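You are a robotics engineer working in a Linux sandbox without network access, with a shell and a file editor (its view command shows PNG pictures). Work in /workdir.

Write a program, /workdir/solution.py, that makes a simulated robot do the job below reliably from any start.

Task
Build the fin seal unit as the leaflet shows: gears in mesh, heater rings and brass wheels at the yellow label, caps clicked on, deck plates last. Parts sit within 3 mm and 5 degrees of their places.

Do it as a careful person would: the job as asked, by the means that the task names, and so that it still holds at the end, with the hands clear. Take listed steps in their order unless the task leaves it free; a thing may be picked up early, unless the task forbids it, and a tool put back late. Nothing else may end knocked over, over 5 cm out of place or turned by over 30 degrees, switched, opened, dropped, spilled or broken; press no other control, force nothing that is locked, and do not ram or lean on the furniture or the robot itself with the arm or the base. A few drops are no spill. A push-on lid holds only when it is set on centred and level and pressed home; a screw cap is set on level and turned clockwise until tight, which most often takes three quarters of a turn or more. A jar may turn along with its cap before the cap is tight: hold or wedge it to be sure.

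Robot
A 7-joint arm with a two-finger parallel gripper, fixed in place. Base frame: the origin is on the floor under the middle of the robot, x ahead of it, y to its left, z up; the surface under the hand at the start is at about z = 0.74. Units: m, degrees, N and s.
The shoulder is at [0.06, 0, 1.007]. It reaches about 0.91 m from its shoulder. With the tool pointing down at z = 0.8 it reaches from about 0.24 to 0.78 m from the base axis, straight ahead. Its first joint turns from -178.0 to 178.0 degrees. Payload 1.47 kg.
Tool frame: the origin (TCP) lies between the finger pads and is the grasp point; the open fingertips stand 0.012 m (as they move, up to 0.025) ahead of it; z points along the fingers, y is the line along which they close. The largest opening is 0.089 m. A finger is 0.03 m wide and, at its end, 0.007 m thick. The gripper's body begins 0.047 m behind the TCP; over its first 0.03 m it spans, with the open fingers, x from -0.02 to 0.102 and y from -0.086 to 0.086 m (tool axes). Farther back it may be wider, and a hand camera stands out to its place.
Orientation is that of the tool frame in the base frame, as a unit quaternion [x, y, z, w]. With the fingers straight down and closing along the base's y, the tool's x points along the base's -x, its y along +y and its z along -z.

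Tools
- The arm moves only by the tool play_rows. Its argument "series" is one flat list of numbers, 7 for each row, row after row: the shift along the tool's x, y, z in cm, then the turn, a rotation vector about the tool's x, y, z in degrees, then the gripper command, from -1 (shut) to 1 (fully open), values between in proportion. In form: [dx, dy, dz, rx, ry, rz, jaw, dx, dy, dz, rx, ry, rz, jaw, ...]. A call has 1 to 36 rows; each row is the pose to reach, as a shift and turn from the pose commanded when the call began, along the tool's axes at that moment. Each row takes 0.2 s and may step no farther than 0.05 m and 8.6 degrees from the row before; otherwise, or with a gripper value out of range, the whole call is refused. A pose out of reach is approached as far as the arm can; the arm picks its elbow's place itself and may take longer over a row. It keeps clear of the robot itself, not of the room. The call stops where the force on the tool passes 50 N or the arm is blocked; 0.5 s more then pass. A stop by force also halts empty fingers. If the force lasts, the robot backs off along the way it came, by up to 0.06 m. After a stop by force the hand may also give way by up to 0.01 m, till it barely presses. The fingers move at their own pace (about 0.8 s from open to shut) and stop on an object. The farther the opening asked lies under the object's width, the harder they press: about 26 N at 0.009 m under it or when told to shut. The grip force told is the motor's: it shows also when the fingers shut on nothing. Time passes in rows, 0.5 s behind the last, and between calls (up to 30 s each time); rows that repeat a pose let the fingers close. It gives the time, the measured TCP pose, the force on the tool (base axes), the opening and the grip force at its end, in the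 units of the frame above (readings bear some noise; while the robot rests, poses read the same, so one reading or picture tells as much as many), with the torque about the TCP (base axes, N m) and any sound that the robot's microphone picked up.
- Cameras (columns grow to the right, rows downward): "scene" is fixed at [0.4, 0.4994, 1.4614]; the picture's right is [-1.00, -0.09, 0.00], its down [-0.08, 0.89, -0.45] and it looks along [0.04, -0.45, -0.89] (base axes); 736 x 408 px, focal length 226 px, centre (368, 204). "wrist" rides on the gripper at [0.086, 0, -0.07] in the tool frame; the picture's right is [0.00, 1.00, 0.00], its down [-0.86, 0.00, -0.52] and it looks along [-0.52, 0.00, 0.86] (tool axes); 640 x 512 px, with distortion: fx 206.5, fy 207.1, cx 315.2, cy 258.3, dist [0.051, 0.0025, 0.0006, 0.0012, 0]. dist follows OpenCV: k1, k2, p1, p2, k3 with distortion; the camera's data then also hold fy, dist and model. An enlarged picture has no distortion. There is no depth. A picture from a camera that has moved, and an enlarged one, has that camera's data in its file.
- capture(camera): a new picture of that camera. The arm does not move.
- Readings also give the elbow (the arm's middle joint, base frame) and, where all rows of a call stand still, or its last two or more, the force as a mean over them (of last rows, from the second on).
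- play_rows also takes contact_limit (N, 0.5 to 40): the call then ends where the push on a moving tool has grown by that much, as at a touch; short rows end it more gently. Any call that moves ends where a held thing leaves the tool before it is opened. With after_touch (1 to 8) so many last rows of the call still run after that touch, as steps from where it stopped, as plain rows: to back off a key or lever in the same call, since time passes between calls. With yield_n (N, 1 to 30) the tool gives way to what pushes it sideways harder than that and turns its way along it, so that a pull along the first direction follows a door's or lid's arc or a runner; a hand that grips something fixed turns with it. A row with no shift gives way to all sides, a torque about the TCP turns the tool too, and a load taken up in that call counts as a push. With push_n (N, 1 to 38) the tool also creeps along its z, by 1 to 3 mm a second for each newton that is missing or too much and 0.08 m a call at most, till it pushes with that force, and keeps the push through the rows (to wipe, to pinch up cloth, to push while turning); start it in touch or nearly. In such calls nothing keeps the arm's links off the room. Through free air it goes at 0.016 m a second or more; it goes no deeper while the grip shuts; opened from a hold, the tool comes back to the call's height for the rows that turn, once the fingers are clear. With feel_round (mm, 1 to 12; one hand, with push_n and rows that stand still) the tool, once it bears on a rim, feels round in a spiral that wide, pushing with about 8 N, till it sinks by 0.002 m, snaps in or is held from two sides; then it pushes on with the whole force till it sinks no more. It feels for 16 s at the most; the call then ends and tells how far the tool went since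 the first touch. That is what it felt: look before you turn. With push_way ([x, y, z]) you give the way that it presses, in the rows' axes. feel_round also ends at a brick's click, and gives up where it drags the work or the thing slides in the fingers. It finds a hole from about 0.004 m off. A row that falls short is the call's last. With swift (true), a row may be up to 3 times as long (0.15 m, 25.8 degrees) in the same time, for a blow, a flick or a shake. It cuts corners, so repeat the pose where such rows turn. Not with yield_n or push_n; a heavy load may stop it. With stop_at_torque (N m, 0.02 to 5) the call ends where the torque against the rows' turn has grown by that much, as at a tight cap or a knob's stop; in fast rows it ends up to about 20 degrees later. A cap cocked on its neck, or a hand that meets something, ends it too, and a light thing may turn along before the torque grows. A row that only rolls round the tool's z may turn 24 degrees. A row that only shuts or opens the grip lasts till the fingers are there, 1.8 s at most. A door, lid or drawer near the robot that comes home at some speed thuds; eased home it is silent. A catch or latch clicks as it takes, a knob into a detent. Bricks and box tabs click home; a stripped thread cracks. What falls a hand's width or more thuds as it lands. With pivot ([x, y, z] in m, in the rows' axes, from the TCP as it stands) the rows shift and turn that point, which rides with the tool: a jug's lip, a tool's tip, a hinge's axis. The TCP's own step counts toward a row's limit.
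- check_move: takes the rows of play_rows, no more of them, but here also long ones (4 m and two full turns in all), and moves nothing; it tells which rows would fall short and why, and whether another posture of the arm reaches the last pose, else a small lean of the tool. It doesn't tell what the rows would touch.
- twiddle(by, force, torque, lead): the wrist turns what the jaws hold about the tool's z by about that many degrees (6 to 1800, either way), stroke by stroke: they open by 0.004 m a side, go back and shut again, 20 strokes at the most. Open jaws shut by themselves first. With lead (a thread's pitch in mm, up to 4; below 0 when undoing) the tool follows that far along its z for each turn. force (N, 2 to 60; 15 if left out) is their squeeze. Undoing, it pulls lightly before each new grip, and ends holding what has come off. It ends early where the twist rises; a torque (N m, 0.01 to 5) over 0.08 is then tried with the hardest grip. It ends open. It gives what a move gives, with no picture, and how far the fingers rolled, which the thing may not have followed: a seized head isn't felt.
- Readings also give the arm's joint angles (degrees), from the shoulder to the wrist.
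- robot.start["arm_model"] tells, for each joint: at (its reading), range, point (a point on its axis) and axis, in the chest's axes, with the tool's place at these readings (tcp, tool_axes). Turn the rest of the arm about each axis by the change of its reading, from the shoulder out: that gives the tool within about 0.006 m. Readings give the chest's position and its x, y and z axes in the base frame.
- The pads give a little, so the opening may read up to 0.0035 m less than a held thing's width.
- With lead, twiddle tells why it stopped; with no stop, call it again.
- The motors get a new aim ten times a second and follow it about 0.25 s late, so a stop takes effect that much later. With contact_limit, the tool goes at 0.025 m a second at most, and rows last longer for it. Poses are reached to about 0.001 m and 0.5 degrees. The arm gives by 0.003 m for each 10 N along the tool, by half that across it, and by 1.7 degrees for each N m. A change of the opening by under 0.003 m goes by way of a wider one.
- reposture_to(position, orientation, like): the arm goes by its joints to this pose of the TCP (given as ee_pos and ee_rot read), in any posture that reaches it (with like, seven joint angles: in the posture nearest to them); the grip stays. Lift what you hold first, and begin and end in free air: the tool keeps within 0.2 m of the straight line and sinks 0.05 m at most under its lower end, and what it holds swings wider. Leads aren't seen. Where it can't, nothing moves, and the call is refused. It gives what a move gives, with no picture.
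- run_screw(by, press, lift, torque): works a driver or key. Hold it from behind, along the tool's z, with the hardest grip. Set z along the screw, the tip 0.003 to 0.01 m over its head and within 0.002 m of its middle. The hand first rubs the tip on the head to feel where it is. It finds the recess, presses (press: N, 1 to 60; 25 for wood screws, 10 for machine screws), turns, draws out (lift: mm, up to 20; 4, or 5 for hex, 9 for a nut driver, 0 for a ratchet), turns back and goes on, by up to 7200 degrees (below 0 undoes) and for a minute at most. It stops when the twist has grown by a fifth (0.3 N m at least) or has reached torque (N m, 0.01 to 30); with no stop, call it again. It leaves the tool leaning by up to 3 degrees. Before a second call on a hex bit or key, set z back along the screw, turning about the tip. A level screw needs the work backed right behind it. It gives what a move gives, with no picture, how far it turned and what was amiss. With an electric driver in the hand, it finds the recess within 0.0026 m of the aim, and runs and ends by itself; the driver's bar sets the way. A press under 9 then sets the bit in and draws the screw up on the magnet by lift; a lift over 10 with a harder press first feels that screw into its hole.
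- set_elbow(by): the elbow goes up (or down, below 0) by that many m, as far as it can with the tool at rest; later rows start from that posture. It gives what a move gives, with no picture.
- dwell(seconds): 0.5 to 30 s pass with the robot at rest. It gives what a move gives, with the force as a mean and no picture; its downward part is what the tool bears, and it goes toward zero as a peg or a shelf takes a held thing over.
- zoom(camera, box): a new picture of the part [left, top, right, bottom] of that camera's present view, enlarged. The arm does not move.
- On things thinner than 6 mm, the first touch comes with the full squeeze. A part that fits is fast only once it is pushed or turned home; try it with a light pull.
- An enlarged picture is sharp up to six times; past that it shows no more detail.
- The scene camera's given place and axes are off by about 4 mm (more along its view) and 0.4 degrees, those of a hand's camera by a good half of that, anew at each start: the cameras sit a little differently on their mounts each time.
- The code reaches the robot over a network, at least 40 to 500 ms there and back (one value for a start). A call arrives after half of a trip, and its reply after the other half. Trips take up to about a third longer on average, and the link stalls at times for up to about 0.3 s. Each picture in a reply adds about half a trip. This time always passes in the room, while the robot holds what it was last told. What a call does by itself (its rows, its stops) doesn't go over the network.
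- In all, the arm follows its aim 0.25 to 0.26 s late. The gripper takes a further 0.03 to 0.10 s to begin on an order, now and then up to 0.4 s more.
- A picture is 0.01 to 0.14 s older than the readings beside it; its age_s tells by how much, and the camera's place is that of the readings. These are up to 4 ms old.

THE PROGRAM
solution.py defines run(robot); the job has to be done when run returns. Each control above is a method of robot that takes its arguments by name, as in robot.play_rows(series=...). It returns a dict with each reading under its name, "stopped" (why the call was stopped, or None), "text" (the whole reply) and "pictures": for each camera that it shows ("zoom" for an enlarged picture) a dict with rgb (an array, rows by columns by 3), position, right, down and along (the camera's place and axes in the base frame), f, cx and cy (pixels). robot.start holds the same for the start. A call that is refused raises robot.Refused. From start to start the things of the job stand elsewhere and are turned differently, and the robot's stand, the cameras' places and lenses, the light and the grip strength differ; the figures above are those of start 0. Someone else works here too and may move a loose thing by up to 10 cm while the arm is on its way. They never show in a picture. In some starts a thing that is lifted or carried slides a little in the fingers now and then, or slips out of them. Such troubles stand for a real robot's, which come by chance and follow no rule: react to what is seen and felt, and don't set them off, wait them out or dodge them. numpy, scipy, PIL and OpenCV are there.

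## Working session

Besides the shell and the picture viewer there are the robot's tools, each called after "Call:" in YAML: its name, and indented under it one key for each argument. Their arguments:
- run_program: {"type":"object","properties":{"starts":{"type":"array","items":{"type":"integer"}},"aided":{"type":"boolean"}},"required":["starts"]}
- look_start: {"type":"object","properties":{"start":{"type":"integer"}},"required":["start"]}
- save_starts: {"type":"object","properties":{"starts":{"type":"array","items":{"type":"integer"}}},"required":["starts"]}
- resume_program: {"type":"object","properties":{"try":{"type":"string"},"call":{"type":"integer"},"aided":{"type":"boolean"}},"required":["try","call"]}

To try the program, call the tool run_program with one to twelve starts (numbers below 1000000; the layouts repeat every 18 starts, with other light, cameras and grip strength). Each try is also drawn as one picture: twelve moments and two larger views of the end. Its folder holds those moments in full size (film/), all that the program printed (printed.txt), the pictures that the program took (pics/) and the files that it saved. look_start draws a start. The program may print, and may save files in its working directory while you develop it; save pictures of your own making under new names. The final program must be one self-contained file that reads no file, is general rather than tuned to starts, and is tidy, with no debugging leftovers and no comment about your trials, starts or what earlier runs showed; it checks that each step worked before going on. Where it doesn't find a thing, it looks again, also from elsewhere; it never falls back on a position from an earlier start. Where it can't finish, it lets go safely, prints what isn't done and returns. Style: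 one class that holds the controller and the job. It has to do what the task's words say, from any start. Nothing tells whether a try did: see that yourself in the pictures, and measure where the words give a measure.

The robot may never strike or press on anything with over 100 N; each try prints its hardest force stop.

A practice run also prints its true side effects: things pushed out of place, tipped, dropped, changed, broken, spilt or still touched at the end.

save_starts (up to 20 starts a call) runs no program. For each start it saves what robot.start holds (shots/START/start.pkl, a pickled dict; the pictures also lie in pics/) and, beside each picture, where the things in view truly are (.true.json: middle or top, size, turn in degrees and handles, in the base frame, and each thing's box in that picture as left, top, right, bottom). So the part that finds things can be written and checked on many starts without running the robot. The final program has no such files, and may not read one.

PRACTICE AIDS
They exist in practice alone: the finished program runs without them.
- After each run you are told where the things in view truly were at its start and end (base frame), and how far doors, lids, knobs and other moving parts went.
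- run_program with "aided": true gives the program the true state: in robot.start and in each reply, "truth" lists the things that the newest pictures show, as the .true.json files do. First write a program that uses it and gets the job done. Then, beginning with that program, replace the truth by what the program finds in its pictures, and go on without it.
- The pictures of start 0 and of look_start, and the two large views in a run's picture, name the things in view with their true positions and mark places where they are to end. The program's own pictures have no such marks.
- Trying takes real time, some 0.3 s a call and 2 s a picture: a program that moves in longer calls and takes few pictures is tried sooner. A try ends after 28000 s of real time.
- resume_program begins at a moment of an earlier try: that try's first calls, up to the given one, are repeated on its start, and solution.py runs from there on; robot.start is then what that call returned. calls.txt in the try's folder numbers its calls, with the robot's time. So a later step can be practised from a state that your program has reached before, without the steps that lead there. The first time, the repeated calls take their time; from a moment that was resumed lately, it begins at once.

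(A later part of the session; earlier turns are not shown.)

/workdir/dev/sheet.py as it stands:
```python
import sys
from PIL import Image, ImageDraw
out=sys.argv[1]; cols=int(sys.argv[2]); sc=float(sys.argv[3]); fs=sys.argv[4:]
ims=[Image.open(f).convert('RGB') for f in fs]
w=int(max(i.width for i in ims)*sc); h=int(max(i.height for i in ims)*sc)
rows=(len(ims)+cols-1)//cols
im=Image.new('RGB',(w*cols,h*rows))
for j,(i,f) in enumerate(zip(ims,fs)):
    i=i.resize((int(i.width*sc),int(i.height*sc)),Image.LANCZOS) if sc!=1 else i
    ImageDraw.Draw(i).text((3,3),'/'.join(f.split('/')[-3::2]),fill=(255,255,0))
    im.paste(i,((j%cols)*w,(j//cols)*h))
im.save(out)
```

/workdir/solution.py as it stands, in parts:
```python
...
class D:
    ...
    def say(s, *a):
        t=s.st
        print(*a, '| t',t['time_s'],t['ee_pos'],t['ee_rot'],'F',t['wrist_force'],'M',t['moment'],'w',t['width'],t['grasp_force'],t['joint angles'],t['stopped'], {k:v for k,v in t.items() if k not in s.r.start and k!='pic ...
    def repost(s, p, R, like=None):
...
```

Call:
run_program:
  starts: [18,19,20,21,22,23,24,25,26]
  aided: true

```text
start 18: the program ran to its end; ended at 12 s after 10 calls; force stops 0; side effects: none; picture: runs/008_start18/film.png
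truly, at the start (base frame, m): fin seal base middle [0.611, 0.106, 0.783], turned 92.0 degrees; steel gear middle [0.435, 0.3, 0.749], turned -90.0 degrees; plain spacer middle [0.514, 0.64, 0.747], turned -48.0 degrees; green pulling wheel middle [0.508, -0.161, 0.746], turned 45.0 degrees; steel gear middle [0.36, 0.308, 0.749], turned 96.0 degrees; plain spacer middle [0.378, 0.385, 0.747], turned 127.0 degrees; green pulling wheel middle [0.484, -0.077, 0.746], turned 20.0 degrees; steel gear middle [0.552, 0.301, 0.749], turned 168.0 degrees; heater ring middle [0.531, -0.416, 0.747], turned 105.0 degrees; brass sealing wheel middle [0.4, -0.195, 0.746], turned 85.0 degrees; steel gear middle [0.538, 0.409, 0.749], turned -45.0 degrees; heater ring middle [0.601, -0.184, 0.747], turned 82.0 degrees; brass sealing wheel middle [0.603, -0.112, 0.746], turned 139.0 degrees; nylon idler gear middle [0.69, 0.287, 0.749], turned -78.0 degrees; deck plate middle [0.393, 0.115, 0.75], turned -81.0 degrees; deck plate middle [0.476, 0.1, 0.75], turned -90.0 degrees
truly, at the end (base frame, m): fin seal base middle [0.611, 0.106, 0.783], turned 92.0 degrees; steel gear middle [0.435, 0.3, 0.749], turned -90.0 degrees; plain spacer middle [0.514, 0.64, 0.747], turned -48.0 degrees; green pulling wheel middle [0.508, -0.161, 0.746], turned 45.0 degrees; steel gear middle [0.36, 0.308, 0.749], turned 96.0 degrees; plain spacer middle [0.378, 0.385, 0.747], turned 127.0 degrees; green pulling wheel middle [0.484, -0.077, 0.746], turned 20.0 degrees; steel gear middle [0.552, 0.301, 0.749], turned 168.0 degrees; heater ring middle [0.531, -0.416, 0.747], turned 105.0 degrees; brass sealing wheel middle [0.4, -0.195, 0.746], turned 85.0 degrees; steel gear middle [0.538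, 0.409, 0.749], turned -45.0 degrees; heater ring middle [0.601, -0.184, 0.747], turned 82.0 degrees; brass sealing wheel middle [0.603, -0.112, 0.746], turned 139.0 degrees; nylon idler gear middle [0.69, 0.287, 0.749], turned -78.0 degrees; deck plate middle [0.393, 0.115, 0.75], turned -81.0 degrees; deck plate middle [0.476, 0.1, 0.75], turned -90.0 degrees
repost [ 0.49063496 -0.32581211  1.08      ] | t 2.7 [0.4909, -0.3262, 1.0799] [0.896, 0.444, -0.002, -0.001] F [-0.1, -0.3, -0.4] M [-0.02, 0.0, 0.02] w 0.0891 0.0 [-35.9, 13.0, -1.4, 82.2, 0.3, 85.0, -90.0] None {}
goto [ 0.58592434 -0.12248916  1.08      ] | t 5.0 [0.5871, -0.1215, 1.0824] [0.784, 0.621, 0.001, 0.002] F [1.2, 0.4, 0.0] M [0.0, -0.02, -0.01] w 0.0891 0.0 [-21.0, 13.0, 9.6, 82.0, -2.3, 85.0, -88.3] None {"joints allow a turn about the tool's z of": [270.0, -90.0]}
goto [0.59027662 0.10201329 1.08      ] | t 7.4 [0.5848, 0.1021, 1.0789] [0.635, 0.773, 0.0, 0.0] F [0.4, -0.4, 0.6] M [0.05, 0.01, 0.03] w 0.0891 0.2 [-6.6, 12.2, 20.5, 84.3, -4.3, 84.2, -87.3] None {"joints allow a turn about the tool's z of": [260.0, -90.0]}
goto [0.50293925 0.30887671 1.08      ] | t 9.6 [0.5063, 0.3054, 1.0802] [0.465, 0.885, 0.0, 0.001] F [0.5, 1.2, 0.9] M [0.0, -0.01, -0.01] w 0.0891 0.1 [8.6, 14.7, 31.1, 82.1, -7.7, 85.3, -85.1] None {"joints allow a turn about the tool's z of": [260.0, -90.0]}
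goto [0.33901367 0.46233254 1.08      ] | t 11.9 [0.3383, 0.4615, 1.0814] [0.266, 0.964, 0.001, -0.001] F [-0.3, 0.6, 0.7] M [0.02, 0.04, -0.02] w 0.0891 0.0 [21.5, 16.5, 45.5, 82.6, -11.5, 85.6, -82.4] None {"joints allow a turn about the tool's z of": [260.0, -120.0]}

start 19: the program ran to its end; ended at 20 s after 10 calls; force stops 0; side effects: none; picture: runs/008_start19/film.png
truly, at the start (base frame, m): fin seal base middle [0.6, -0.05, 0.783], turned -90.0 degrees; steel gear middle [0.439, 0.156, 0.749], turned -126.0 degrees; plain spacer middle [0.558, 0.366, 0.747], turned 157.0 degrees; green pulling wheel middle [0.431, -0.213, 0.746], turned 178.0 degrees; steel gear middle [0.432, 0.256, 0.749], turned -91.0 degrees; plain spacer middle [0.708, 0.202, 0.747], turned -45.0 degrees; green pulling wheel middle [0.553, -0.255, 0.746], turned -165.0 degrees; steel gear middle [0.552, 0.135, 0.749], turned 80.0 degrees; heater ring middle [0.381, -0.454, 0.747], turned 171.0 degrees; brass sealing wheel middle [0.412, -0.317, 0.746], turned -90.0 degrees; steel gear middle [0.535, 0.242, 0.749], turned -169.0 degrees; heater ring middle [0.448, -0.491, 0.747], turned -88.0 degrees; brass sealing wheel middle [0.567, -0.331, 0.746], turned -107.0 degrees; nylon idler gear middle [0.718, 0.097, 0.749], turned 115.0 degrees; deck plate middle [0.387, -0.05, 0.75], turned -88.0 degrees; deck plate middle [0.476, -0.05, 0.75], turned -90.0 degrees
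truly, at the end (base frame, m): fin seal base middle [0.6, -0.05, 0.783], turned -90.0 degrees; steel gear middle [0.439, 0.156, 0.749], turned -126.0 degrees; plain spacer middle [0.558, 0.366, 0.747], turned 157.0 degrees; green pulling wheel middle [0.431, -0.213, 0.746], turned 178.0 degrees; steel gear middle [0.432, 0.256, 0.749], turned -91.0 degrees; plain spacer middle [0.708, 0.202, 0.747], turned -45.0 degrees; green pulling wheel middle [0.553, -0.255, 0.746], turned -165.0 degrees; steel gear middle [0.552, 0.135, 0.749], turned 80.0 degrees; heater ring middle [0.381, -0.454, 0.747], turned 171.0 degrees; brass sealing wheel middle [0.412, -0.317, 0.746], turned -90.0 degrees; steel gear middle [0.535, 0.242, 0.749], turned -169.0 degrees; heater ring middle [0.448, -0.491, 0.747], turned -88.0 degrees; brass sealing wheel middle [0.567, -0.331, 0.746], turned -107.0 degrees; nylon idler gear middle [0.718, 0.097, 0.749], turned 115.0 degrees; deck plate middle [0.387, -0.05, 0.75], turned -88.0 degrees; deck plate middle [0.476, -0.05, 0.75], turned -90.0 degrees
repost [ 0.38279253 -0.43290297  1.08      ] | t 5.2 [0.3831, -0.433, 1.0804] [0.949, 0.316, 0.003, 0.002] F [-0.4, -1.4, 0.0] M [0.0, 0.01, -0.04] w 0.0891 0.1 [-50.6, 12.6, -3.2, 82.8, 0.9, 84.4, -90.7] None {}
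goto [ 0.53096315 -0.264185    1.08      ] | t 9.0 [0.531, -0.2641, 1.0786] [0.864, 0.503, -0.003, -0.004] F [-0.5, 0.0, 0.9] M [0.01, 0.0, 0.02] w 0.0891 0.0 [-35.6, 13.4, 7.5, 81.9, -1.8, 85.4, -88.5] None {"joints allow a turn about the tool's z of": [270.0, -90.0]}
goto [ 0.59769996 -0.04978703  1.08      ] | t 12.2 [0.5982, -0.0487, 1.0792] [0.739, 0.674, 0.0, 0.0] F [0.3, -0.5, -0.4] M [-0.04, 0.02, -0.01] w 0.0891 0.1 [-20.4, 13.4, 18.1, 82.5, -4.2, 84.7, -87.0] None {"joints allow a turn about the tool's z of": [260.0, -90.0]}
goto [0.57146357 0.17321956 1.08      ] | t 15.6 [0.5702, 0.1724, 1.0794] [0.584, 0.812, -0.002, 0.001] F [0.1, 0.8, -0.2] M [0.07, -0.01, -0.01] w 0.0891 0.1 [-8.9, 14.4, 33.0, 83.0, -8.0, 85.0, -84.6] None {"joints allow a turn about the tool's z of": [260.0, -90.0]}
goto [0.45679048 0.36627492 1.08      ] | t 18.7 [0.453, 0.3662, 1.0819] [0.397, 0.918, 0.003, -0.001] F [-0.4, 0.0, 0.3] M [0.0, -0.02, -0.02] w 0.0891 0.1 [6.9, 15.4, 43.2, 83.3, -10.3, 85.2, -83.3] None {"joints allow a turn about the tool's z of": [260.0, -120.0]}

start 20: the program ran to its end; ended at 15 s after 10 calls; force stops 0; side effects: none; picture: runs/008_start20/film.png
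truly, at the start (base frame, m): fin seal base middle [0.673, -0.122, 0.783], turned -99.0 degrees; steel gear middle [0.463, 0.053, 0.749], turned -109.0 degrees; plain spacer middle [0.413, 0.224, 0.747], turned -32.0 degrees; green pulling wheel middle [0.404, -0.341, 0.746], turned 179.0 degrees; steel gear middle [0.485, 0.196, 0.749], turned 28.0 degrees; plain spacer middle [0.439, 0.338, 0.747], turned 59.0 degrees; green pulling wheel middle [0.582, -0.314, 0.746], turned -16.0 degrees; steel gear middle [0.593, 0.07, 0.749], turned -51.0 degrees; heater ring middle [0.448, -0.496, 0.747], turned -88.0 degrees; brass sealing wheel middle [0.491, -0.34, 0.746], turned -89.0 degrees; steel gear middle [0.611, 0.229, 0.749], turned -44.0 degrees; heater ring middle [0.642, -0.476, 0.747], turned -78.0 degrees; brass sealing wheel middle [0.494, -0.418, 0.746], turned -129.0 degrees; nylon idler gear middle [0.685, 0.073, 0.749], turned 140.0 degrees; deck plate middle [0.448, -0.159, 0.75], turned -91.0 degrees; deck plate middle [0.532, -0.131, 0.75], turned -93.0 degrees
truly, at the end (base frame, m): fin seal base middle [0.673, -0.122, 0.783], turned -99.0 degrees; steel gear middle [0.463, 0.053, 0.749], turned -109.0 degrees; plain spacer middle [0.413, 0.224, 0.747], turned -32.0 degrees; green pulling wheel middle [0.404, -0.341, 0.746], turned 179.0 degrees; steel gear middle [0.485, 0.196, 0.749], turned 28.0 degrees; plain spacer middle [0.439, 0.338, 0.747], turned 59.0 degrees; green pulling wheel middle [0.582, -0.314, 0.746], turned -16.0 degrees; steel gear middle [0.593, 0.07, 0.749], turned -51.0 degrees; heater ring middle [0.448, -0.496, 0.747], turned -88.0 degrees; brass sealing wheel middle [0.491, -0.34, 0.746], turned -89.0 degrees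; steel gear middle [0.611, 0.229, 0.749], turned -44.0 degrees; heater ring middle [0.642, -0.476, 0.747], turned -78.0 degrees; brass sealing wheel middle [0.494, -0.418, 0.746], turned -129.0 degrees; nylon idler gear middle [0.685, 0.073, 0.749], turned 140.0 degrees; deck plate middle [0.448, -0.159, 0.75], turned -91.0 degrees; deck plate middle [0.532, -0.131, 0.75], turned -93.0 degrees
repost [ 0.33604968 -0.46410837  1.08      ] | t 5.5 [0.3359, -0.4639, 1.0798] [0.964, 0.265, -0.001, -0.002] F [0.1, 0.0, -0.5] M [0.0, 0.01, -0.01] w 0.0888 0.1 [-58.5, 12.9, -0.9, 82.4, 0.2, 85.0, -90.2] None {}
goto [ 0.50095381 -0.31170457  1.08      ] | t 7.7 [0.5009, -0.313, 1.082] [0.887, 0.461, -0.001, 0.004] F [0.4, 0.0, -0.3] M [-0.04, 0.0, -0.01] w 0.0888 0.1 [-43.3, 12.7, 9.5, 82.6, -2.4, 84.5, -88.7] None {"joints allow a turn about the tool's z of": [270.0, -90.0]}
goto [ 0.58961302 -0.10540422  1.08      ] | t 9.9 [0.5929, -0.1059, 1.0826] [0.775, 0.631, 0.001, -0.001] F [-0.6, 0.4, 0.4] M [0.04, -0.05, 0.01] w 0.0888 0.1 [-27.7, 14.3, 19.8, 80.9, -4.8, 85.6, -86.4] None {"joints allow a turn about the tool's z of": [260.0, -90.0]}
goto [0.58669733 0.11912147 1.08      ] | t 12.1 [0.5843, 0.1201, 1.0788] [0.623, 0.783, -0.001, -0.001] F [0.2, 0.3, 0.0] M [0.05, 0.01, 0.0] w 0.0888 0.2 [-12.3, 14.1, 30.0, 83.0, -7.0, 85.0, -85.3] None {"joints allow a turn about the tool's z of": [260.0, -90.0]}
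goto [0.49271088 0.32304998 1.08      ] | t 14.4 [0.4909, 0.3236, 1.0773] [0.449, 0.894, -0.001, 0.003] F [0.6, -0.6, 0.3] M [-0.03, 0.05, -0.02] w 0.0888 0.1 [1.0, 16.0, 43.6, 83.4, -11.2, 84.9, -82.3] None {"joints allow a turn about the tool's z of": [260.0, -120.0]}

start 21: the program ran to its end; ended at 11 s after 10 calls; force stops 0; side effects: none; picture: runs/008_start21/film.png
truly, at the start (base frame, m): fin seal base middle [0.589, 0.306, 0.783], turned 125.0 degrees; steel gear middle [0.303, 0.313, 0.749], turned 68.0 degrees; plain spacer middle [0.16, 0.571, 0.747], turned -103.0 degrees; green pulling wheel middle [0.615, 0.001, 0.746], turned 40.0 degrees; steel gear middle [0.2, 0.474, 0.749], turned 109.0 degrees; plain spacer middle [0.461, 0.407, 0.747], turned 61.0 degrees; green pulling wheel middle [0.648, 0.107, 0.746], turned -43.0 degrees; steel gear middle [0.373, 0.381, 0.749], turned -34.0 degrees; heater ring middle [0.731, -0.215, 0.747], turned -112.0 degrees; brass sealing wheel middle [0.681, -0.064, 0.746], turned 71.0 degrees; steel gear middle [0.306, 0.511, 0.749], turned 27.0 degrees; heater ring middle [0.789, -0.071, 0.747], turned -50.0 degrees; brass sealing wheel middle [0.708, 0.036, 0.746], turned 101.0 degrees; nylon idler gear middle [0.42, 0.45, 0.749], turned 26.0 degrees; deck plate middle [0.442, 0.093, 0.75], turned -45.0 degrees; deck plate middle [0.496, 0.147, 0.75], turned -41.0 degrees
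truly, at the end (base frame, m): fin seal base middle [0.589, 0.306, 0.783], turned 125.0 degrees; steel gear middle [0.303, 0.313, 0.749], turned 68.0 degrees; plain spacer middle [0.16, 0.571, 0.747], turned -103.0 degrees; green pulling wheel middle [0.615, 0.001, 0.746], turned 40.0 degrees; steel gear middle [0.2, 0.474, 0.749], turned 109.0 degrees; plain spacer middle [0.461, 0.407, 0.747], turned 61.0 degrees; green pulling wheel middle [0.648, 0.107, 0.746], turned -43.0 degrees; steel gear middle [0.373, 0.381, 0.749], turned -34.0 degrees; heater ring middle [0.731, -0.215, 0.747], turned -112.0 degrees; brass sealing wheel middle [0.681, -0.064, 0.746], turned 71.0 degrees; steel gear middle [0.306, 0.511, 0.749], turned 27.0 degrees; heater ring middle [0.789, -0.071, 0.747], turned -50.0 degrees; brass sealing wheel middle [0.708, 0.036, 0.746], turned 101.0 degrees; nylon idler gear middle [0.42, 0.45, 0.749], turned 26.0 degrees; deck plate middle [0.442, 0.093, 0.75], turned -45.0 degrees; deck plate middle [0.496, 0.147, 0.75], turned -41.0 degrees
repost [ 0.5737079  -0.16644577  1.08      ] | t 2.6 [0.5737, -0.1665, 1.0802] [0.809, 0.588, 0.0, -0.001] F [0.8, 0.7, -0.5] M [0.02, 0.03, -0.01] w 0.089 0.2 [-19.4, 12.9, 1.6, 82.3, -0.3, 84.9, -89.8] None {}
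goto [0.59699511 0.05688805 1.08      ] | t 4.7 [0.5958, 0.057, 1.0794] [0.67, 0.742, -0.001, 0.0] F [0.3, 0.1, 0.1] M [-0.04, -0.01, 0.02] w 0.089 0.2 [-4.8, 12.8, 12.8, 82.8, -2.9, 84.7, -87.8] None {"joints allow a turn about the tool's z of": [270.0, -90.0]}
goto [0.52743099 0.27038541 1.08      ] | t 6.6 [0.5272, 0.2696, 1.0789] [0.5, 0.866, -0.003, 0.003] F [-0.6, -0.2, 0.4] M [-0.01, -0.03, 0.0] w 0.089 0.0 [9.9, 13.6, 24.1, 82.8, -5.9, 84.8, -86.1] None {"joints allow a turn about the tool's z of": [260.0, -90.0]}
goto [0.3770438  0.43713068 1.08      ] | t 8.5 [0.377, 0.4365, 1.0818] [0.308, 0.951, 0.001, 0.0] F [0.2, 0.2, -0.3] M [0.01, 0.03, 0.0] w 0.089 0.0 [24.7, 14.8, 35.2, 82.4, -8.5, 85.3, -84.4] None {"joints allow a turn about the tool's z of": [260.0, -90.0]}
goto [0.17183686 0.52829207 1.08      ] | t 10.5 [0.1723, 0.526, 1.08] [0.104, 0.995, 0.002, 0.001] F [0.5, 0.7, 0.4] M [0.01, 0.02, 0.0] w 0.089 0.1 [40.2, 16.2, 45.8, 83.2, -11.7, 85.3, -82.2] None {"joints allow a turn about the tool's z of": [260.0, -120.0]}

start 22: the program ran to its end; ended at 14 s after 10 calls; force stops 0; side effects: none; picture: runs/008_start22/film.png
truly, at the start (base frame, m): fin seal base middle [0.614, -0.201, 0.783], turned -90.0 degrees; steel gear middle [0.416, -0.017, 0.749], turned -100.0 degrees; plain spacer middle [0.548, 0.283, 0.747], turned 107.0 degrees; green pulling wheel middle [0.375, -0.391, 0.746], turned -101.0 degrees; steel gear middle [0.441, 0.075, 0.749], turned 37.0 degrees; plain spacer middle [0.528, 0.239, 0.747], turned -118.0 degrees; green pulling wheel middle [0.546, -0.413, 0.746], turned -50.0 degrees; steel gear middle [0.549, -0.018, 0.749], turned -84.0 degrees; heater ring middle [0.504, -0.562, 0.747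], turned 11.0 degrees; brass sealing wheel middle [0.457, -0.442, 0.746], turned -49.0 degrees; steel gear middle [0.553, 0.163, 0.749], turned 14.0 degrees; heater ring middle [0.487, -0.632, 0.747], turned 50.0 degrees; brass sealing wheel middle [0.585, -0.501, 0.746], turned 119.0 degrees; nylon idler gear middle [0.634, 0.057, 0.749], turned 95.0 degrees; deck plate middle [0.376, -0.195, 0.75], turned -90.0 degrees; deck plate middle [0.469, -0.191, 0.75], turned -84.0 degrees
truly, at the end (base frame, m): fin seal base middle [0.614, -0.201, 0.783], turned -90.0 degrees; steel gear middle [0.416, -0.017, 0.749], turned -100.0 degrees; plain spacer middle [0.548, 0.283, 0.747], turned 107.0 degrees; green pulling wheel middle [0.375, -0.391, 0.746], turned -101.0 degrees; steel gear middle [0.441, 0.075, 0.749], turned 37.0 degrees; plain spacer middle [0.528, 0.239, 0.747], turned -118.0 degrees; green pulling wheel middle [0.546, -0.413, 0.746], turned -50.0 degrees; steel gear middle [0.549, -0.018, 0.749], turned -84.0 degrees; heater ring middle [0.504, -0.562, 0.747], turned 11.0 degrees; brass sealing wheel middle [0.457, -0.442, 0.746], turned -49.0 degrees; steel gear middle [0.553, 0.163, 0.749], turned 14.0 degrees; heater ring middle [0.487, -0.632, 0.747], turned 50.0 degrees; brass sealing wheel middle [0.585, -0.501, 0.746], turned 119.0 degrees; nylon idler gear middle [0.634, 0.057, 0.749], turned 95.0 degrees; deck plate middle [0.376, -0.195, 0.75], turned -90.0 degrees; deck plate middle [0.469, -0.191, 0.75], turned -84.0 degrees
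repost [ 0.262798   -0.50047275  1.08      ] | t 4.8 [0.2623, -0.5007, 1.0794] [0.981, 0.192, -0.001, -0.001] F [-0.7, -0.4, -1.4] M [0.02, -0.04, 0.0] w 0.0889 0.0 [-65.0, 13.0, -3.5, 82.3, 0.7, 84.9, -90.6] None {}
goto [ 0.44882579 -0.37471923  1.08      ] | t 6.9 [0.4499, -0.3747, 1.0814] [0.921, 0.391, 0.0, 0.002] F [-0.3, -0.4, 0.6] M [0.06, 0.01, -0.03] w 0.0889 0.1 [-49.6, 12.8, 6.8, 82.3, -1.6, 84.8, -88.8] None {"joints allow a turn about the tool's z of": [270.0, -90.0]}
goto [ 0.56762208 -0.18417335  1.08      ] | t 9.1 [0.5677, -0.1848, 1.0807] [0.818, 0.575, 0.0, 0.001] F [-0.6, -0.4, -0.8] M [0.0, 0.02, 0.0] w 0.0889 0.1 [-34.4, 13.2, 17.1, 82.5, -3.9, 84.8, -87.5] None {"joints allow a turn about the tool's z of": [260.0, -90.0]}
goto [0.5986459  0.03821777 1.08      ] | t 11.2 [0.5997, 0.0383, 1.0792] [0.685, 0.729, -0.001, 0.0] F [0.1, -0.3, -0.6] M [0.01, 0.01, 0.01] w 0.0889 0.1 [-22.4, 15.0, 31.9, 82.0, -8.0, 85.3, -84.3] None {"joints allow a turn about the tool's z of": [260.0, -90.0]}
goto [0.53653294 0.25400069 1.08      ] | t 13.3 [0.5353, 0.2535, 1.0804] [0.513, 0.858, 0.001, -0.002] F [0.4, 0.4, -0.8] M [0.0, -0.01, 0.02] w 0.0889 0.1 [-6.4, 15.7, 41.5, 82.7, -10.1, 85.4, -83.4] None {"joints allow a turn about the tool's z of": [260.0, -120.0]}

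start 23: the program ran to its end; ended at 15 s after 10 calls; force stops 0; side effects: none; picture: runs/008_start23/film.png
truly, at the start (base frame, m): fin seal base middle [0.525, 0.428, 0.783], turned -54.0 degrees; steel gear middle [0.233, 0.409, 0.749], turned 81.0 degrees; plain spacer middle [0.164, 0.438, 0.747], turned -105.0 degrees; green pulling wheel middle [0.514, 0.168, 0.746], turned 51.0 degrees; steel gear middle [0.15, 0.517, 0.749], turned 43.0 degrees; plain spacer middle [0.105, 0.67, 0.747], turned -62.0 degrees; green pulling wheel middle [0.578, 0.226, 0.746], turned -40.0 degrees; steel gear middle [0.359, 0.549, 0.749], turned -16.0 degrees; heater ring middle [0.732, 0.047, 0.747], turned -7.0 degrees; brass sealing wheel middle [0.619, 0.1, 0.746], turned -80.0 degrees; steel gear middle [0.276, 0.498, 0.749], turned 173.0 degrees; heater ring middle [0.863, 0.11, 0.747], turned 162.0 degrees; brass sealing wheel middle [0.689, 0.252, 0.746], turned -173.0 degrees; nylon idler gear middle [0.411, 0.657, 0.749], turned -172.0 degrees; deck plate middle [0.337, 0.27, 0.75], turned -44.0 degrees; deck plate middle [0.407, 0.337, 0.75], turned -45.0 degrees
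truly, at the end (base frame, m): fin seal base middle [0.525, 0.428, 0.783], turned -54.0 degrees; steel gear middle [0.233, 0.409, 0.749], turned 81.0 degrees; plain spacer middle [0.164, 0.438, 0.747], turned -105.0 degrees; green pulling wheel middle [0.514, 0.168, 0.746], turned 51.0 degrees; steel gear middle [0.15, 0.517, 0.749], turned 43.0 degrees; plain spacer middle [0.105, 0.67, 0.747], turned -62.0 degrees; green pulling wheel middle [0.578, 0.226, 0.746], turned -40.0 degrees; steel gear middle [0.359, 0.549, 0.749], turned -16.0 degrees; heater ring middle [0.732, 0.047, 0.747], turned -7.0 degrees; brass sealing wheel middle [0.619, 0.1, 0.746], turned -80.0 degrees; steel gear middle [0.276, 0.498, 0.749], turned 173.0 degrees; heater ring middle [0.863, 0.11, 0.747], turned 162.0 degrees; brass sealing wheel middle [0.689, 0.252, 0.746], turned -173.0 degrees; nylon idler gear middle [0.411, 0.657, 0.749], turned -172.0 degrees; deck plate middle [0.337, 0.27, 0.75], turned -44.0 degrees; deck plate middle [0.407, 0.337, 0.75], turned -45.0 degrees
repost [ 0.5976277  -0.05056139  1.08      ] | t 2.8 [0.5978, -0.0508, 1.0801] [0.74, 0.673, 0.002, 0.001] F [0.4, 0.0, 0.2] M [0.0, 0.01, -0.03] w 0.0887 0.0 [-8.1, 12.6, 3.1, 82.8, -0.6, 84.5, -89.6] None {}
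goto [0.57171252 0.17248276 1.08      ] | t 6.0 [0.5709, 0.1734, 1.0803] [0.584, 0.812, -0.002, -0.001] F [0.2, -0.1, 0.3] M [-0.01, 0.02, -0.02] w 0.0887 0.0 [6.4, 13.4, 14.7, 82.1, -3.4, 85.3, -87.6] None {"joints allow a turn about the tool's z of": [270.0, -90.0]}
goto [0.45731759 0.36570307 1.08      ] | t 8.6 [0.4568, 0.3636, 1.0794] [0.402, 0.916, -0.002, 0.001] F [-0.5, 0.7, -0.2] M [-0.01, -0.04, 0.01] w 0.0887 0.1 [20.6, 13.6, 26.0, 83.0, -6.1, 84.9, -86.0] None {"joints allow a turn about the tool's z of": [260.0, -90.0]}
goto [0.27422284 0.49569    1.08      ] | t 12.0 [0.2731, 0.497, 1.0806] [0.202, 0.979, 0.002, -0.001] F [-0.1, -0.7, -0.4] M [0.0, 0.03, -0.01] w 0.0887 0.0 [35.8, 15.4, 37.3, 82.3, -9.2, 85.2, -83.8] None {"joints allow a turn about the tool's z of": [260.0, -120.0]}
goto [0.05408701 0.53996763 1.08      ] | t 14.6 [0.0553, 0.5386, 1.0791] [-0.007, 1.0, 0.002, 0.002] F [0.3, 0.5, 0.4] M [0.0, 0.02, -0.02] w 0.0887 0.1 [51.3, 16.8, 47.9, 83.2, -12.7, 85.3, -81.9] None {"joints allow a turn about the tool's z of": [260.0, -120.0]}

start 24: the program ran to its end; ended at 13 s after 10 calls; force stops 0; side effects: none; picture: runs/008_start24/film.png
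truly, at the start (base frame, m): fin seal base middle [0.672, -0.03, 0.783], turned -74.0 degrees; steel gear middle [0.441, 0.176, 0.749], turned -161.0 degrees; plain spacer middle [0.677, 0.19, 0.747], turned 122.0 degrees; green pulling wheel middle [0.419, -0.327, 0.746], turned 174.0 degrees; steel gear middle [0.428, 0.294, 0.749], turned -125.0 degrees; plain spacer middle [0.62, 0.381, 0.747], turned 180.0 degrees; green pulling wheel middle [0.502, -0.27, 0.746], turned 154.0 degrees; steel gear middle [0.558, 0.154, 0.749], turned 0.0 degrees; heater ring middle [0.519, -0.435, 0.747], turned 82.0 degrees; brass sealing wheel middle [0.523, -0.357, 0.746], turned -107.0 degrees; steel gear middle [0.537, 0.279, 0.749], turned -87.0 degrees; heater ring middle [0.645, -0.499, 0.747], turned 125.0 degrees; brass sealing wheel middle [0.61, -0.367, 0.746], turned 10.0 degrees; nylon idler gear middle [0.757, 0.189, 0.749], turned -176.0 degrees; deck plate middle [0.433, -0.026, 0.75], turned -94.0 degrees; deck plate middle [0.521, -0.084, 0.75], turned -87.0 degrees
truly, at the end (base frame, m): fin seal base middle [0.672, -0.03, 0.783], turned -74.0 degrees; steel gear middle [0.441, 0.176, 0.749], turned -161.0 degrees; plain spacer middle [0.677, 0.19, 0.747], turned 122.0 degrees; green pulling wheel middle [0.419, -0.327, 0.746], turned 174.0 degrees; steel gear middle [0.428, 0.294, 0.749], turned -125.0 degrees; plain spacer middle [0.62, 0.381, 0.747], turned 180.0 degrees; green pulling wheel middle [0.502, -0.27, 0.746], turned 154.0 degrees; steel gear middle [0.558, 0.154, 0.749], turned 0.0 degrees; heater ring middle [0.519, -0.435, 0.747], turned 82.0 degrees; brass sealing wheel middle [0.523, -0.357, 0.746], turned -107.0 degrees; steel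 gear middle [0.537, 0.279, 0.749], turned -87.0 degrees; heater ring middle [0.645, -0.499, 0.747], turned 125.0 degrees; brass sealing wheel middle [0.61, -0.367, 0.746], turned 10.0 degrees; nylon idler gear middle [0.757, 0.189, 0.749], turned -176.0 degrees; deck plate middle [0.433, -0.026, 0.75], turned -94.0 degrees; deck plate middle [0.521, -0.084, 0.75], turned -87.0 degrees
repost [ 0.4012493  -0.41850797  1.08      ] | t 3.3 [0.4019, -0.4177, 1.08] [0.942, 0.335, 0.0, -0.002] F [-0.3, 0.4, 1.3] M [0.0, 0.01, 0.04] w 0.0888 0.0 [-49.5, 12.9, -1.5, 82.3, 0.4, 85.0, -90.2] None {}
goto [ 0.54196927 -0.24352746  1.08      ] | t 5.4 [0.5419, -0.2442, 1.0813] [0.851, 0.525, -0.001, 0.003] F [1.0, 0.2, -0.1] M [0.0, 0.02, 0.0] w 0.0888 0.2 [-34.5, 12.7, 9.2, 82.6, -2.3, 84.7, -88.7] None {"joints allow a turn about the tool's z of": [270.0, -90.0]}
goto [ 0.59935238 -0.02643884  1.08      ] | t 7.5 [0.6005, -0.0275, 1.079] [0.725, 0.689, 0.0, -0.001] F [0.6, 0.8, 0.2] M [0.04, -0.03, -0.01] w 0.0888 0.1 [-19.4, 13.7, 19.6, 82.3, -4.4, 84.9, -87.1] None {"joints allow a turn about the tool's z of": [260.0, -90.0]}
goto [0.56347656 0.19522129 1.08      ] | t 9.6 [0.561, 0.1978, 1.0801] [0.566, 0.825, -0.001, 0.001] F [0.3, 0.5, -0.5] M [-0.07, 0.0, 0.03] w 0.0888 0.0 [-3.8, 14.1, 30.3, 82.9, -7.2, 85.0, -84.7] None {"joints allow a turn about the tool's z of": [260.0, -90.0]}
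goto [0.44054507 0.38312589 1.08      ] | t 12.4 [0.4416, 0.3804, 1.0809] [0.379, 0.925, 0.0, 0.001] F [-0.6, 0.7, 0.8] M [-0.01, 0.01, -0.03] w 0.0888 0.0 [8.9, 16.3, 43.8, 82.5, -11.3, 85.7, -82.9] None {"joints allow a turn about the tool's z of": [260.0, -120.0]}

start 25: the program ran to its end; ended at 13 s after 10 calls; force stops 0; side effects: none; picture: runs/008_start25/film.png
truly, at the start (base frame, m): fin seal base middle [0.446, 0.46, 0.783], turned 136.0 degrees; steel gear middle [0.152, 0.397, 0.749], turned -93.0 degrees; plain spacer middle [0.056, 0.525, 0.747], turned 32.0 degrees; green pulling wheel middle [0.478, 0.153, 0.746], turned 54.0 degrees; steel gear middle [0.138, 0.523, 0.749], turned -133.0 degrees; plain spacer middle [0.009, 0.494, 0.747], turned -139.0 degrees; green pulling wheel middle [0.55, 0.279, 0.746], turned -37.0 degrees; steel gear middle [0.25, 0.528, 0.749], turned 160.0 degrees; heater ring middle [0.751, 0.021, 0.747], turned 136.0 degrees; brass sealing wheel middle [0.525, 0.089, 0.746], turned 54.0 degrees; steel gear middle [0.2, 0.598, 0.749], turned 36.0 degrees; heater ring middle [0.665, 0.219, 0.747], turned 112.0 degrees; brass sealing wheel middle [0.589, 0.167, 0.746], turned -34.0 degrees; nylon idler gear middle [0.309, 0.597, 0.749], turned -46.0 degrees; deck plate middle [0.269, 0.257, 0.75], turned -44.0 degrees; deck plate middle [0.354, 0.312, 0.75], turned -47.0 degrees
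truly, at the end (base frame, m): fin seal base middle [0.446, 0.46, 0.783], turned 136.0 degrees; steel gear middle [0.152, 0.397, 0.749], turned -93.0 degrees; plain spacer middle [0.056, 0.525, 0.747], turned 32.0 degrees; green pulling wheel middle [0.478, 0.153, 0.746], turned 54.0 degrees; steel gear middle [0.138, 0.523, 0.749], turned -133.0 degrees; plain spacer middle [0.009, 0.494, 0.747], turned -139.0 degrees; green pulling wheel middle [0.55, 0.279, 0.746], turned -37.0 degrees; steel gear middle [0.25, 0.528, 0.749], turned 160.0 degrees; brass sealing wheel middle [0.525, 0.089, 0.746], turned 54.0 degrees; steel gear middle [0.2, 0.598, 0.749], turned 36.0 degrees; heater ring middle [0.665, 0.219, 0.747], turned 112.0 degrees; brass sealing wheel middle [0.589, 0.167, 0.746], turned -34.0 degrees; nylon idler gear middle [0.309, 0.597, 0.749], turned -46.0 degrees; deck plate middle [0.269, 0.257, 0.75], turned -44.0 degrees; deck plate middle [0.354, 0.312, 0.75], turned -47.0 degrees; shaft cap middle [0.243, 0.641, 0.747], turned 32.0 degrees
repost [0.59967139 0.01883597 1.08      ] | t 1.9 [0.5996, 0.0178, 1.0801] [0.695, 0.719, 0.0, -0.002] F [0.1, -0.1, 0.4] M [0.04, -0.03, -0.02] w 0.0888 0.2 [0.9, 13.0, 1.1, 82.2, 0.0, 85.1, -89.9] None {}
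goto [0.54535306 0.23671165 1.08      ] | t 4.4 [0.5453, 0.239, 1.0778] [0.529, 0.849, -0.001, 0.003] F [-0.5, 0.1, 0.5] M [-0.02, -0.02, 0.04] w 0.0888 0.1 [15.2, 13.1, 13.2, 82.8, -3.2, 84.4, -87.8] None {"joints allow a turn about the tool's z of": [270.0, -90.0]}
goto [0.40711279 0.41365772 1.08      ] | t 7.5 [0.4082, 0.4115, 1.0817] [0.344, 0.939, -0.001, 0.0] F [-0.2, 0.9, 0.7] M [0.02, 0.04, -0.01] w 0.0888 0.1 [29.0, 13.7, 24.7, 82.3, -5.7, 85.3, -86.1] None {"joints allow a turn about the tool's z of": [260.0, -90.0]}
goto [0.20885356 0.51907863 1.08      ] | t 10.6 [0.2076, 0.5198, 1.0803] [0.137, 0.991, -0.001, -0.001] F [0.3, -0.4, 0.6] M [0.01, 0.01, -0.02] w 0.0888 0.1 [44.0, 15.4, 36.4, 82.1, -9.0, 85.5, -84.0] None {"joints allow a turn about the tool's z of": [260.0, -90.0]}
goto [-0.01514381  0.53474612  1.08      ] | t 12.9 [-0.0149, 0.535, 1.0806] [-0.067, 0.998, 0.002, 0.002] F [-0.8, -0.6, -0.2] M [-0.03, -0.01, -0.01] w 0.0888 0.0 [59.7, 17.1, 47.2, 82.4, -12.9, 85.7, -81.2] None {"joints allow a turn about the tool's z of": [260.0, -120.0]}

start 26: the program ran to its end; ended at 15 s after 10 calls; force stops 0; side effects: none; picture: runs/008_start26/film.png
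truly, at the start (base frame, m): fin seal base middle [0.648, -0.035, 0.783], turned -89.0 degrees; steel gear middle [0.453, 0.129, 0.749], turned 8.0 degrees; plain spacer middle [0.582, 0.291, 0.747], turned 147.0 degrees; green pulling wheel middle [0.456, -0.272, 0.746], turned -100.0 degrees; steel gear middle [0.473, 0.335, 0.749], turned 124.0 degrees; plain spacer middle [0.781, 0.221, 0.747], turned 60.0 degrees; green pulling wheel middle [0.542, -0.273, 0.746], turned 173.0 degrees; steel gear middle [0.653, 0.161, 0.749], turned -88.0 degrees; heater ring middle [0.486, -0.466, 0.747], turned -29.0 degrees; brass sealing wheel middle [0.466, -0.392, 0.746], turned 132.0 degrees; steel gear middle [0.573, 0.147, 0.749], turned -175.0 degrees; heater ring middle [0.571, -0.482, 0.747], turned -67.0 degrees; brass sealing wheel middle [0.66, -0.335, 0.746], turned 97.0 degrees; nylon idler gear middle [0.724, 0.171, 0.749], turned 95.0 degrees; deck plate middle [0.44, -0.051, 0.75], turned -100.0 degrees; deck plate middle [0.537, -0.044, 0.75], turned -90.0 degrees
truly, at the end (base frame, m): fin seal base middle [0.648, -0.035, 0.783], turned -89.0 degrees; steel gear middle [0.453, 0.129, 0.749], turned 8.0 degrees; plain spacer middle [0.582, 0.291, 0.747], turned 147.0 degrees; green pulling wheel middle [0.456, -0.272, 0.746], turned -100.0 degrees; steel gear middle [0.473, 0.335, 0.749], turned 124.0 degrees; plain spacer middle [0.781, 0.221, 0.747], turned 60.0 degrees; green pulling wheel middle [0.542, -0.273, 0.746], turned 173.0 degrees; steel gear middle [0.653, 0.161, 0.749], turned -88.0 degrees; heater ring middle [0.486, -0.466, 0.747], turned -29.0 degrees; brass sealing wheel middle [0.466, -0.392, 0.746], turned 132.0 degrees;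 steel gear middle [0.573, 0.147, 0.749], turned -175.0 degrees; heater ring middle [0.571, -0.482, 0.747], turned -67.0 degrees; brass sealing wheel middle [0.66, -0.335, 0.746], turned 97.0 degrees; nylon idler gear middle [0.724, 0.171, 0.749], turned 95.0 degrees; deck plate middle [0.44, -0.051, 0.75], turned -100.0 degrees; deck plate middle [0.537, -0.044, 0.75], turned -90.0 degrees
repost [ 0.39684752 -0.42205894  1.08      ] | t 3.4 [0.3967, -0.4231, 1.0798] [0.943, 0.332, 0.0, -0.001] F [-0.4, 0.7, -0.1] M [0.01, 0.01, 0.01] w 0.0888 0.1 [-48.3, 13.0, -3.8, 82.3, 0.9, 84.8, -90.8] None {}
goto [ 0.53939236 -0.2485618   1.08      ] | t 6.6 [0.5392, -0.2471, 1.0793] [0.855, 0.519, -0.001, 0.0] F [-0.4, 0.5, -0.5] M [-0.01, -0.01, 0.04] w 0.0888 0.1 [-33.2, 12.6, 7.0, 82.9, -1.6, 84.6, -88.7] None {"joints allow a turn about the tool's z of": [270.0, -90.0]}
goto [ 0.5990459  -0.03208607  1.08      ] | t 9.0 [0.5988, -0.0347, 1.0809] [0.73, 0.683, -0.002, 0.002] F [0.0, 0.5, -0.3] M [0.04, -0.02, 0.03] w 0.0888 0.1 [-18.3, 13.2, 17.5, 82.4, -4.3, 85.0, -87.1] None {"joints allow a turn about the tool's z of": [260.0, -90.0]}
goto [0.56549351 0.18993764 1.08      ] | t 11.5 [0.5665, 0.1909, 1.0799] [0.569, 0.823, 0.003, 0.0] F [1.2, 0.2, 0.6] M [-0.03, -0.01, -0.01] w 0.0888 0.1 [-7.3, 14.8, 33.5, 82.6, -8.0, 84.8, -84.8] None {"joints allow a turn about the tool's z of": [260.0, -90.0]}
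goto [0.4445367 0.3791194 1.08     ] | t 14.6 [0.4442, 0.3778, 1.0806] [0.383, 0.924, -0.001, -0.001] F [0.6, -0.7, -1.0] M [0.03, 0.01, -0.02] w 0.0888 0.0 [8.9, 16.4, 43.4, 82.4, -11.1, 85.8, -83.0] None {"joints allow a turn about the tool's z of": [260.0, -120.0]}
```

```bash
cd /workdir; sed -i 's/^        print(\*a, /        0 and print(*a, /' solution.py; python3 dev/sheet.py pics/a.png 3 1 runs/008_start20/pics/0*zoom.png runs/008_start23/pics/004_zoom.png
```

```text
Traceback (most recent call last):
  File "/workdir/dev/sheet.py", line 4, in <module>
    ims=[Image.open(f).convert('RGB') for f in fs]
         ~~~~~~~~~~^^^
FileNotFoundError: [Errno 2] No such file or directory: 'runs/008_start23/pics/004_zoom.png'
```

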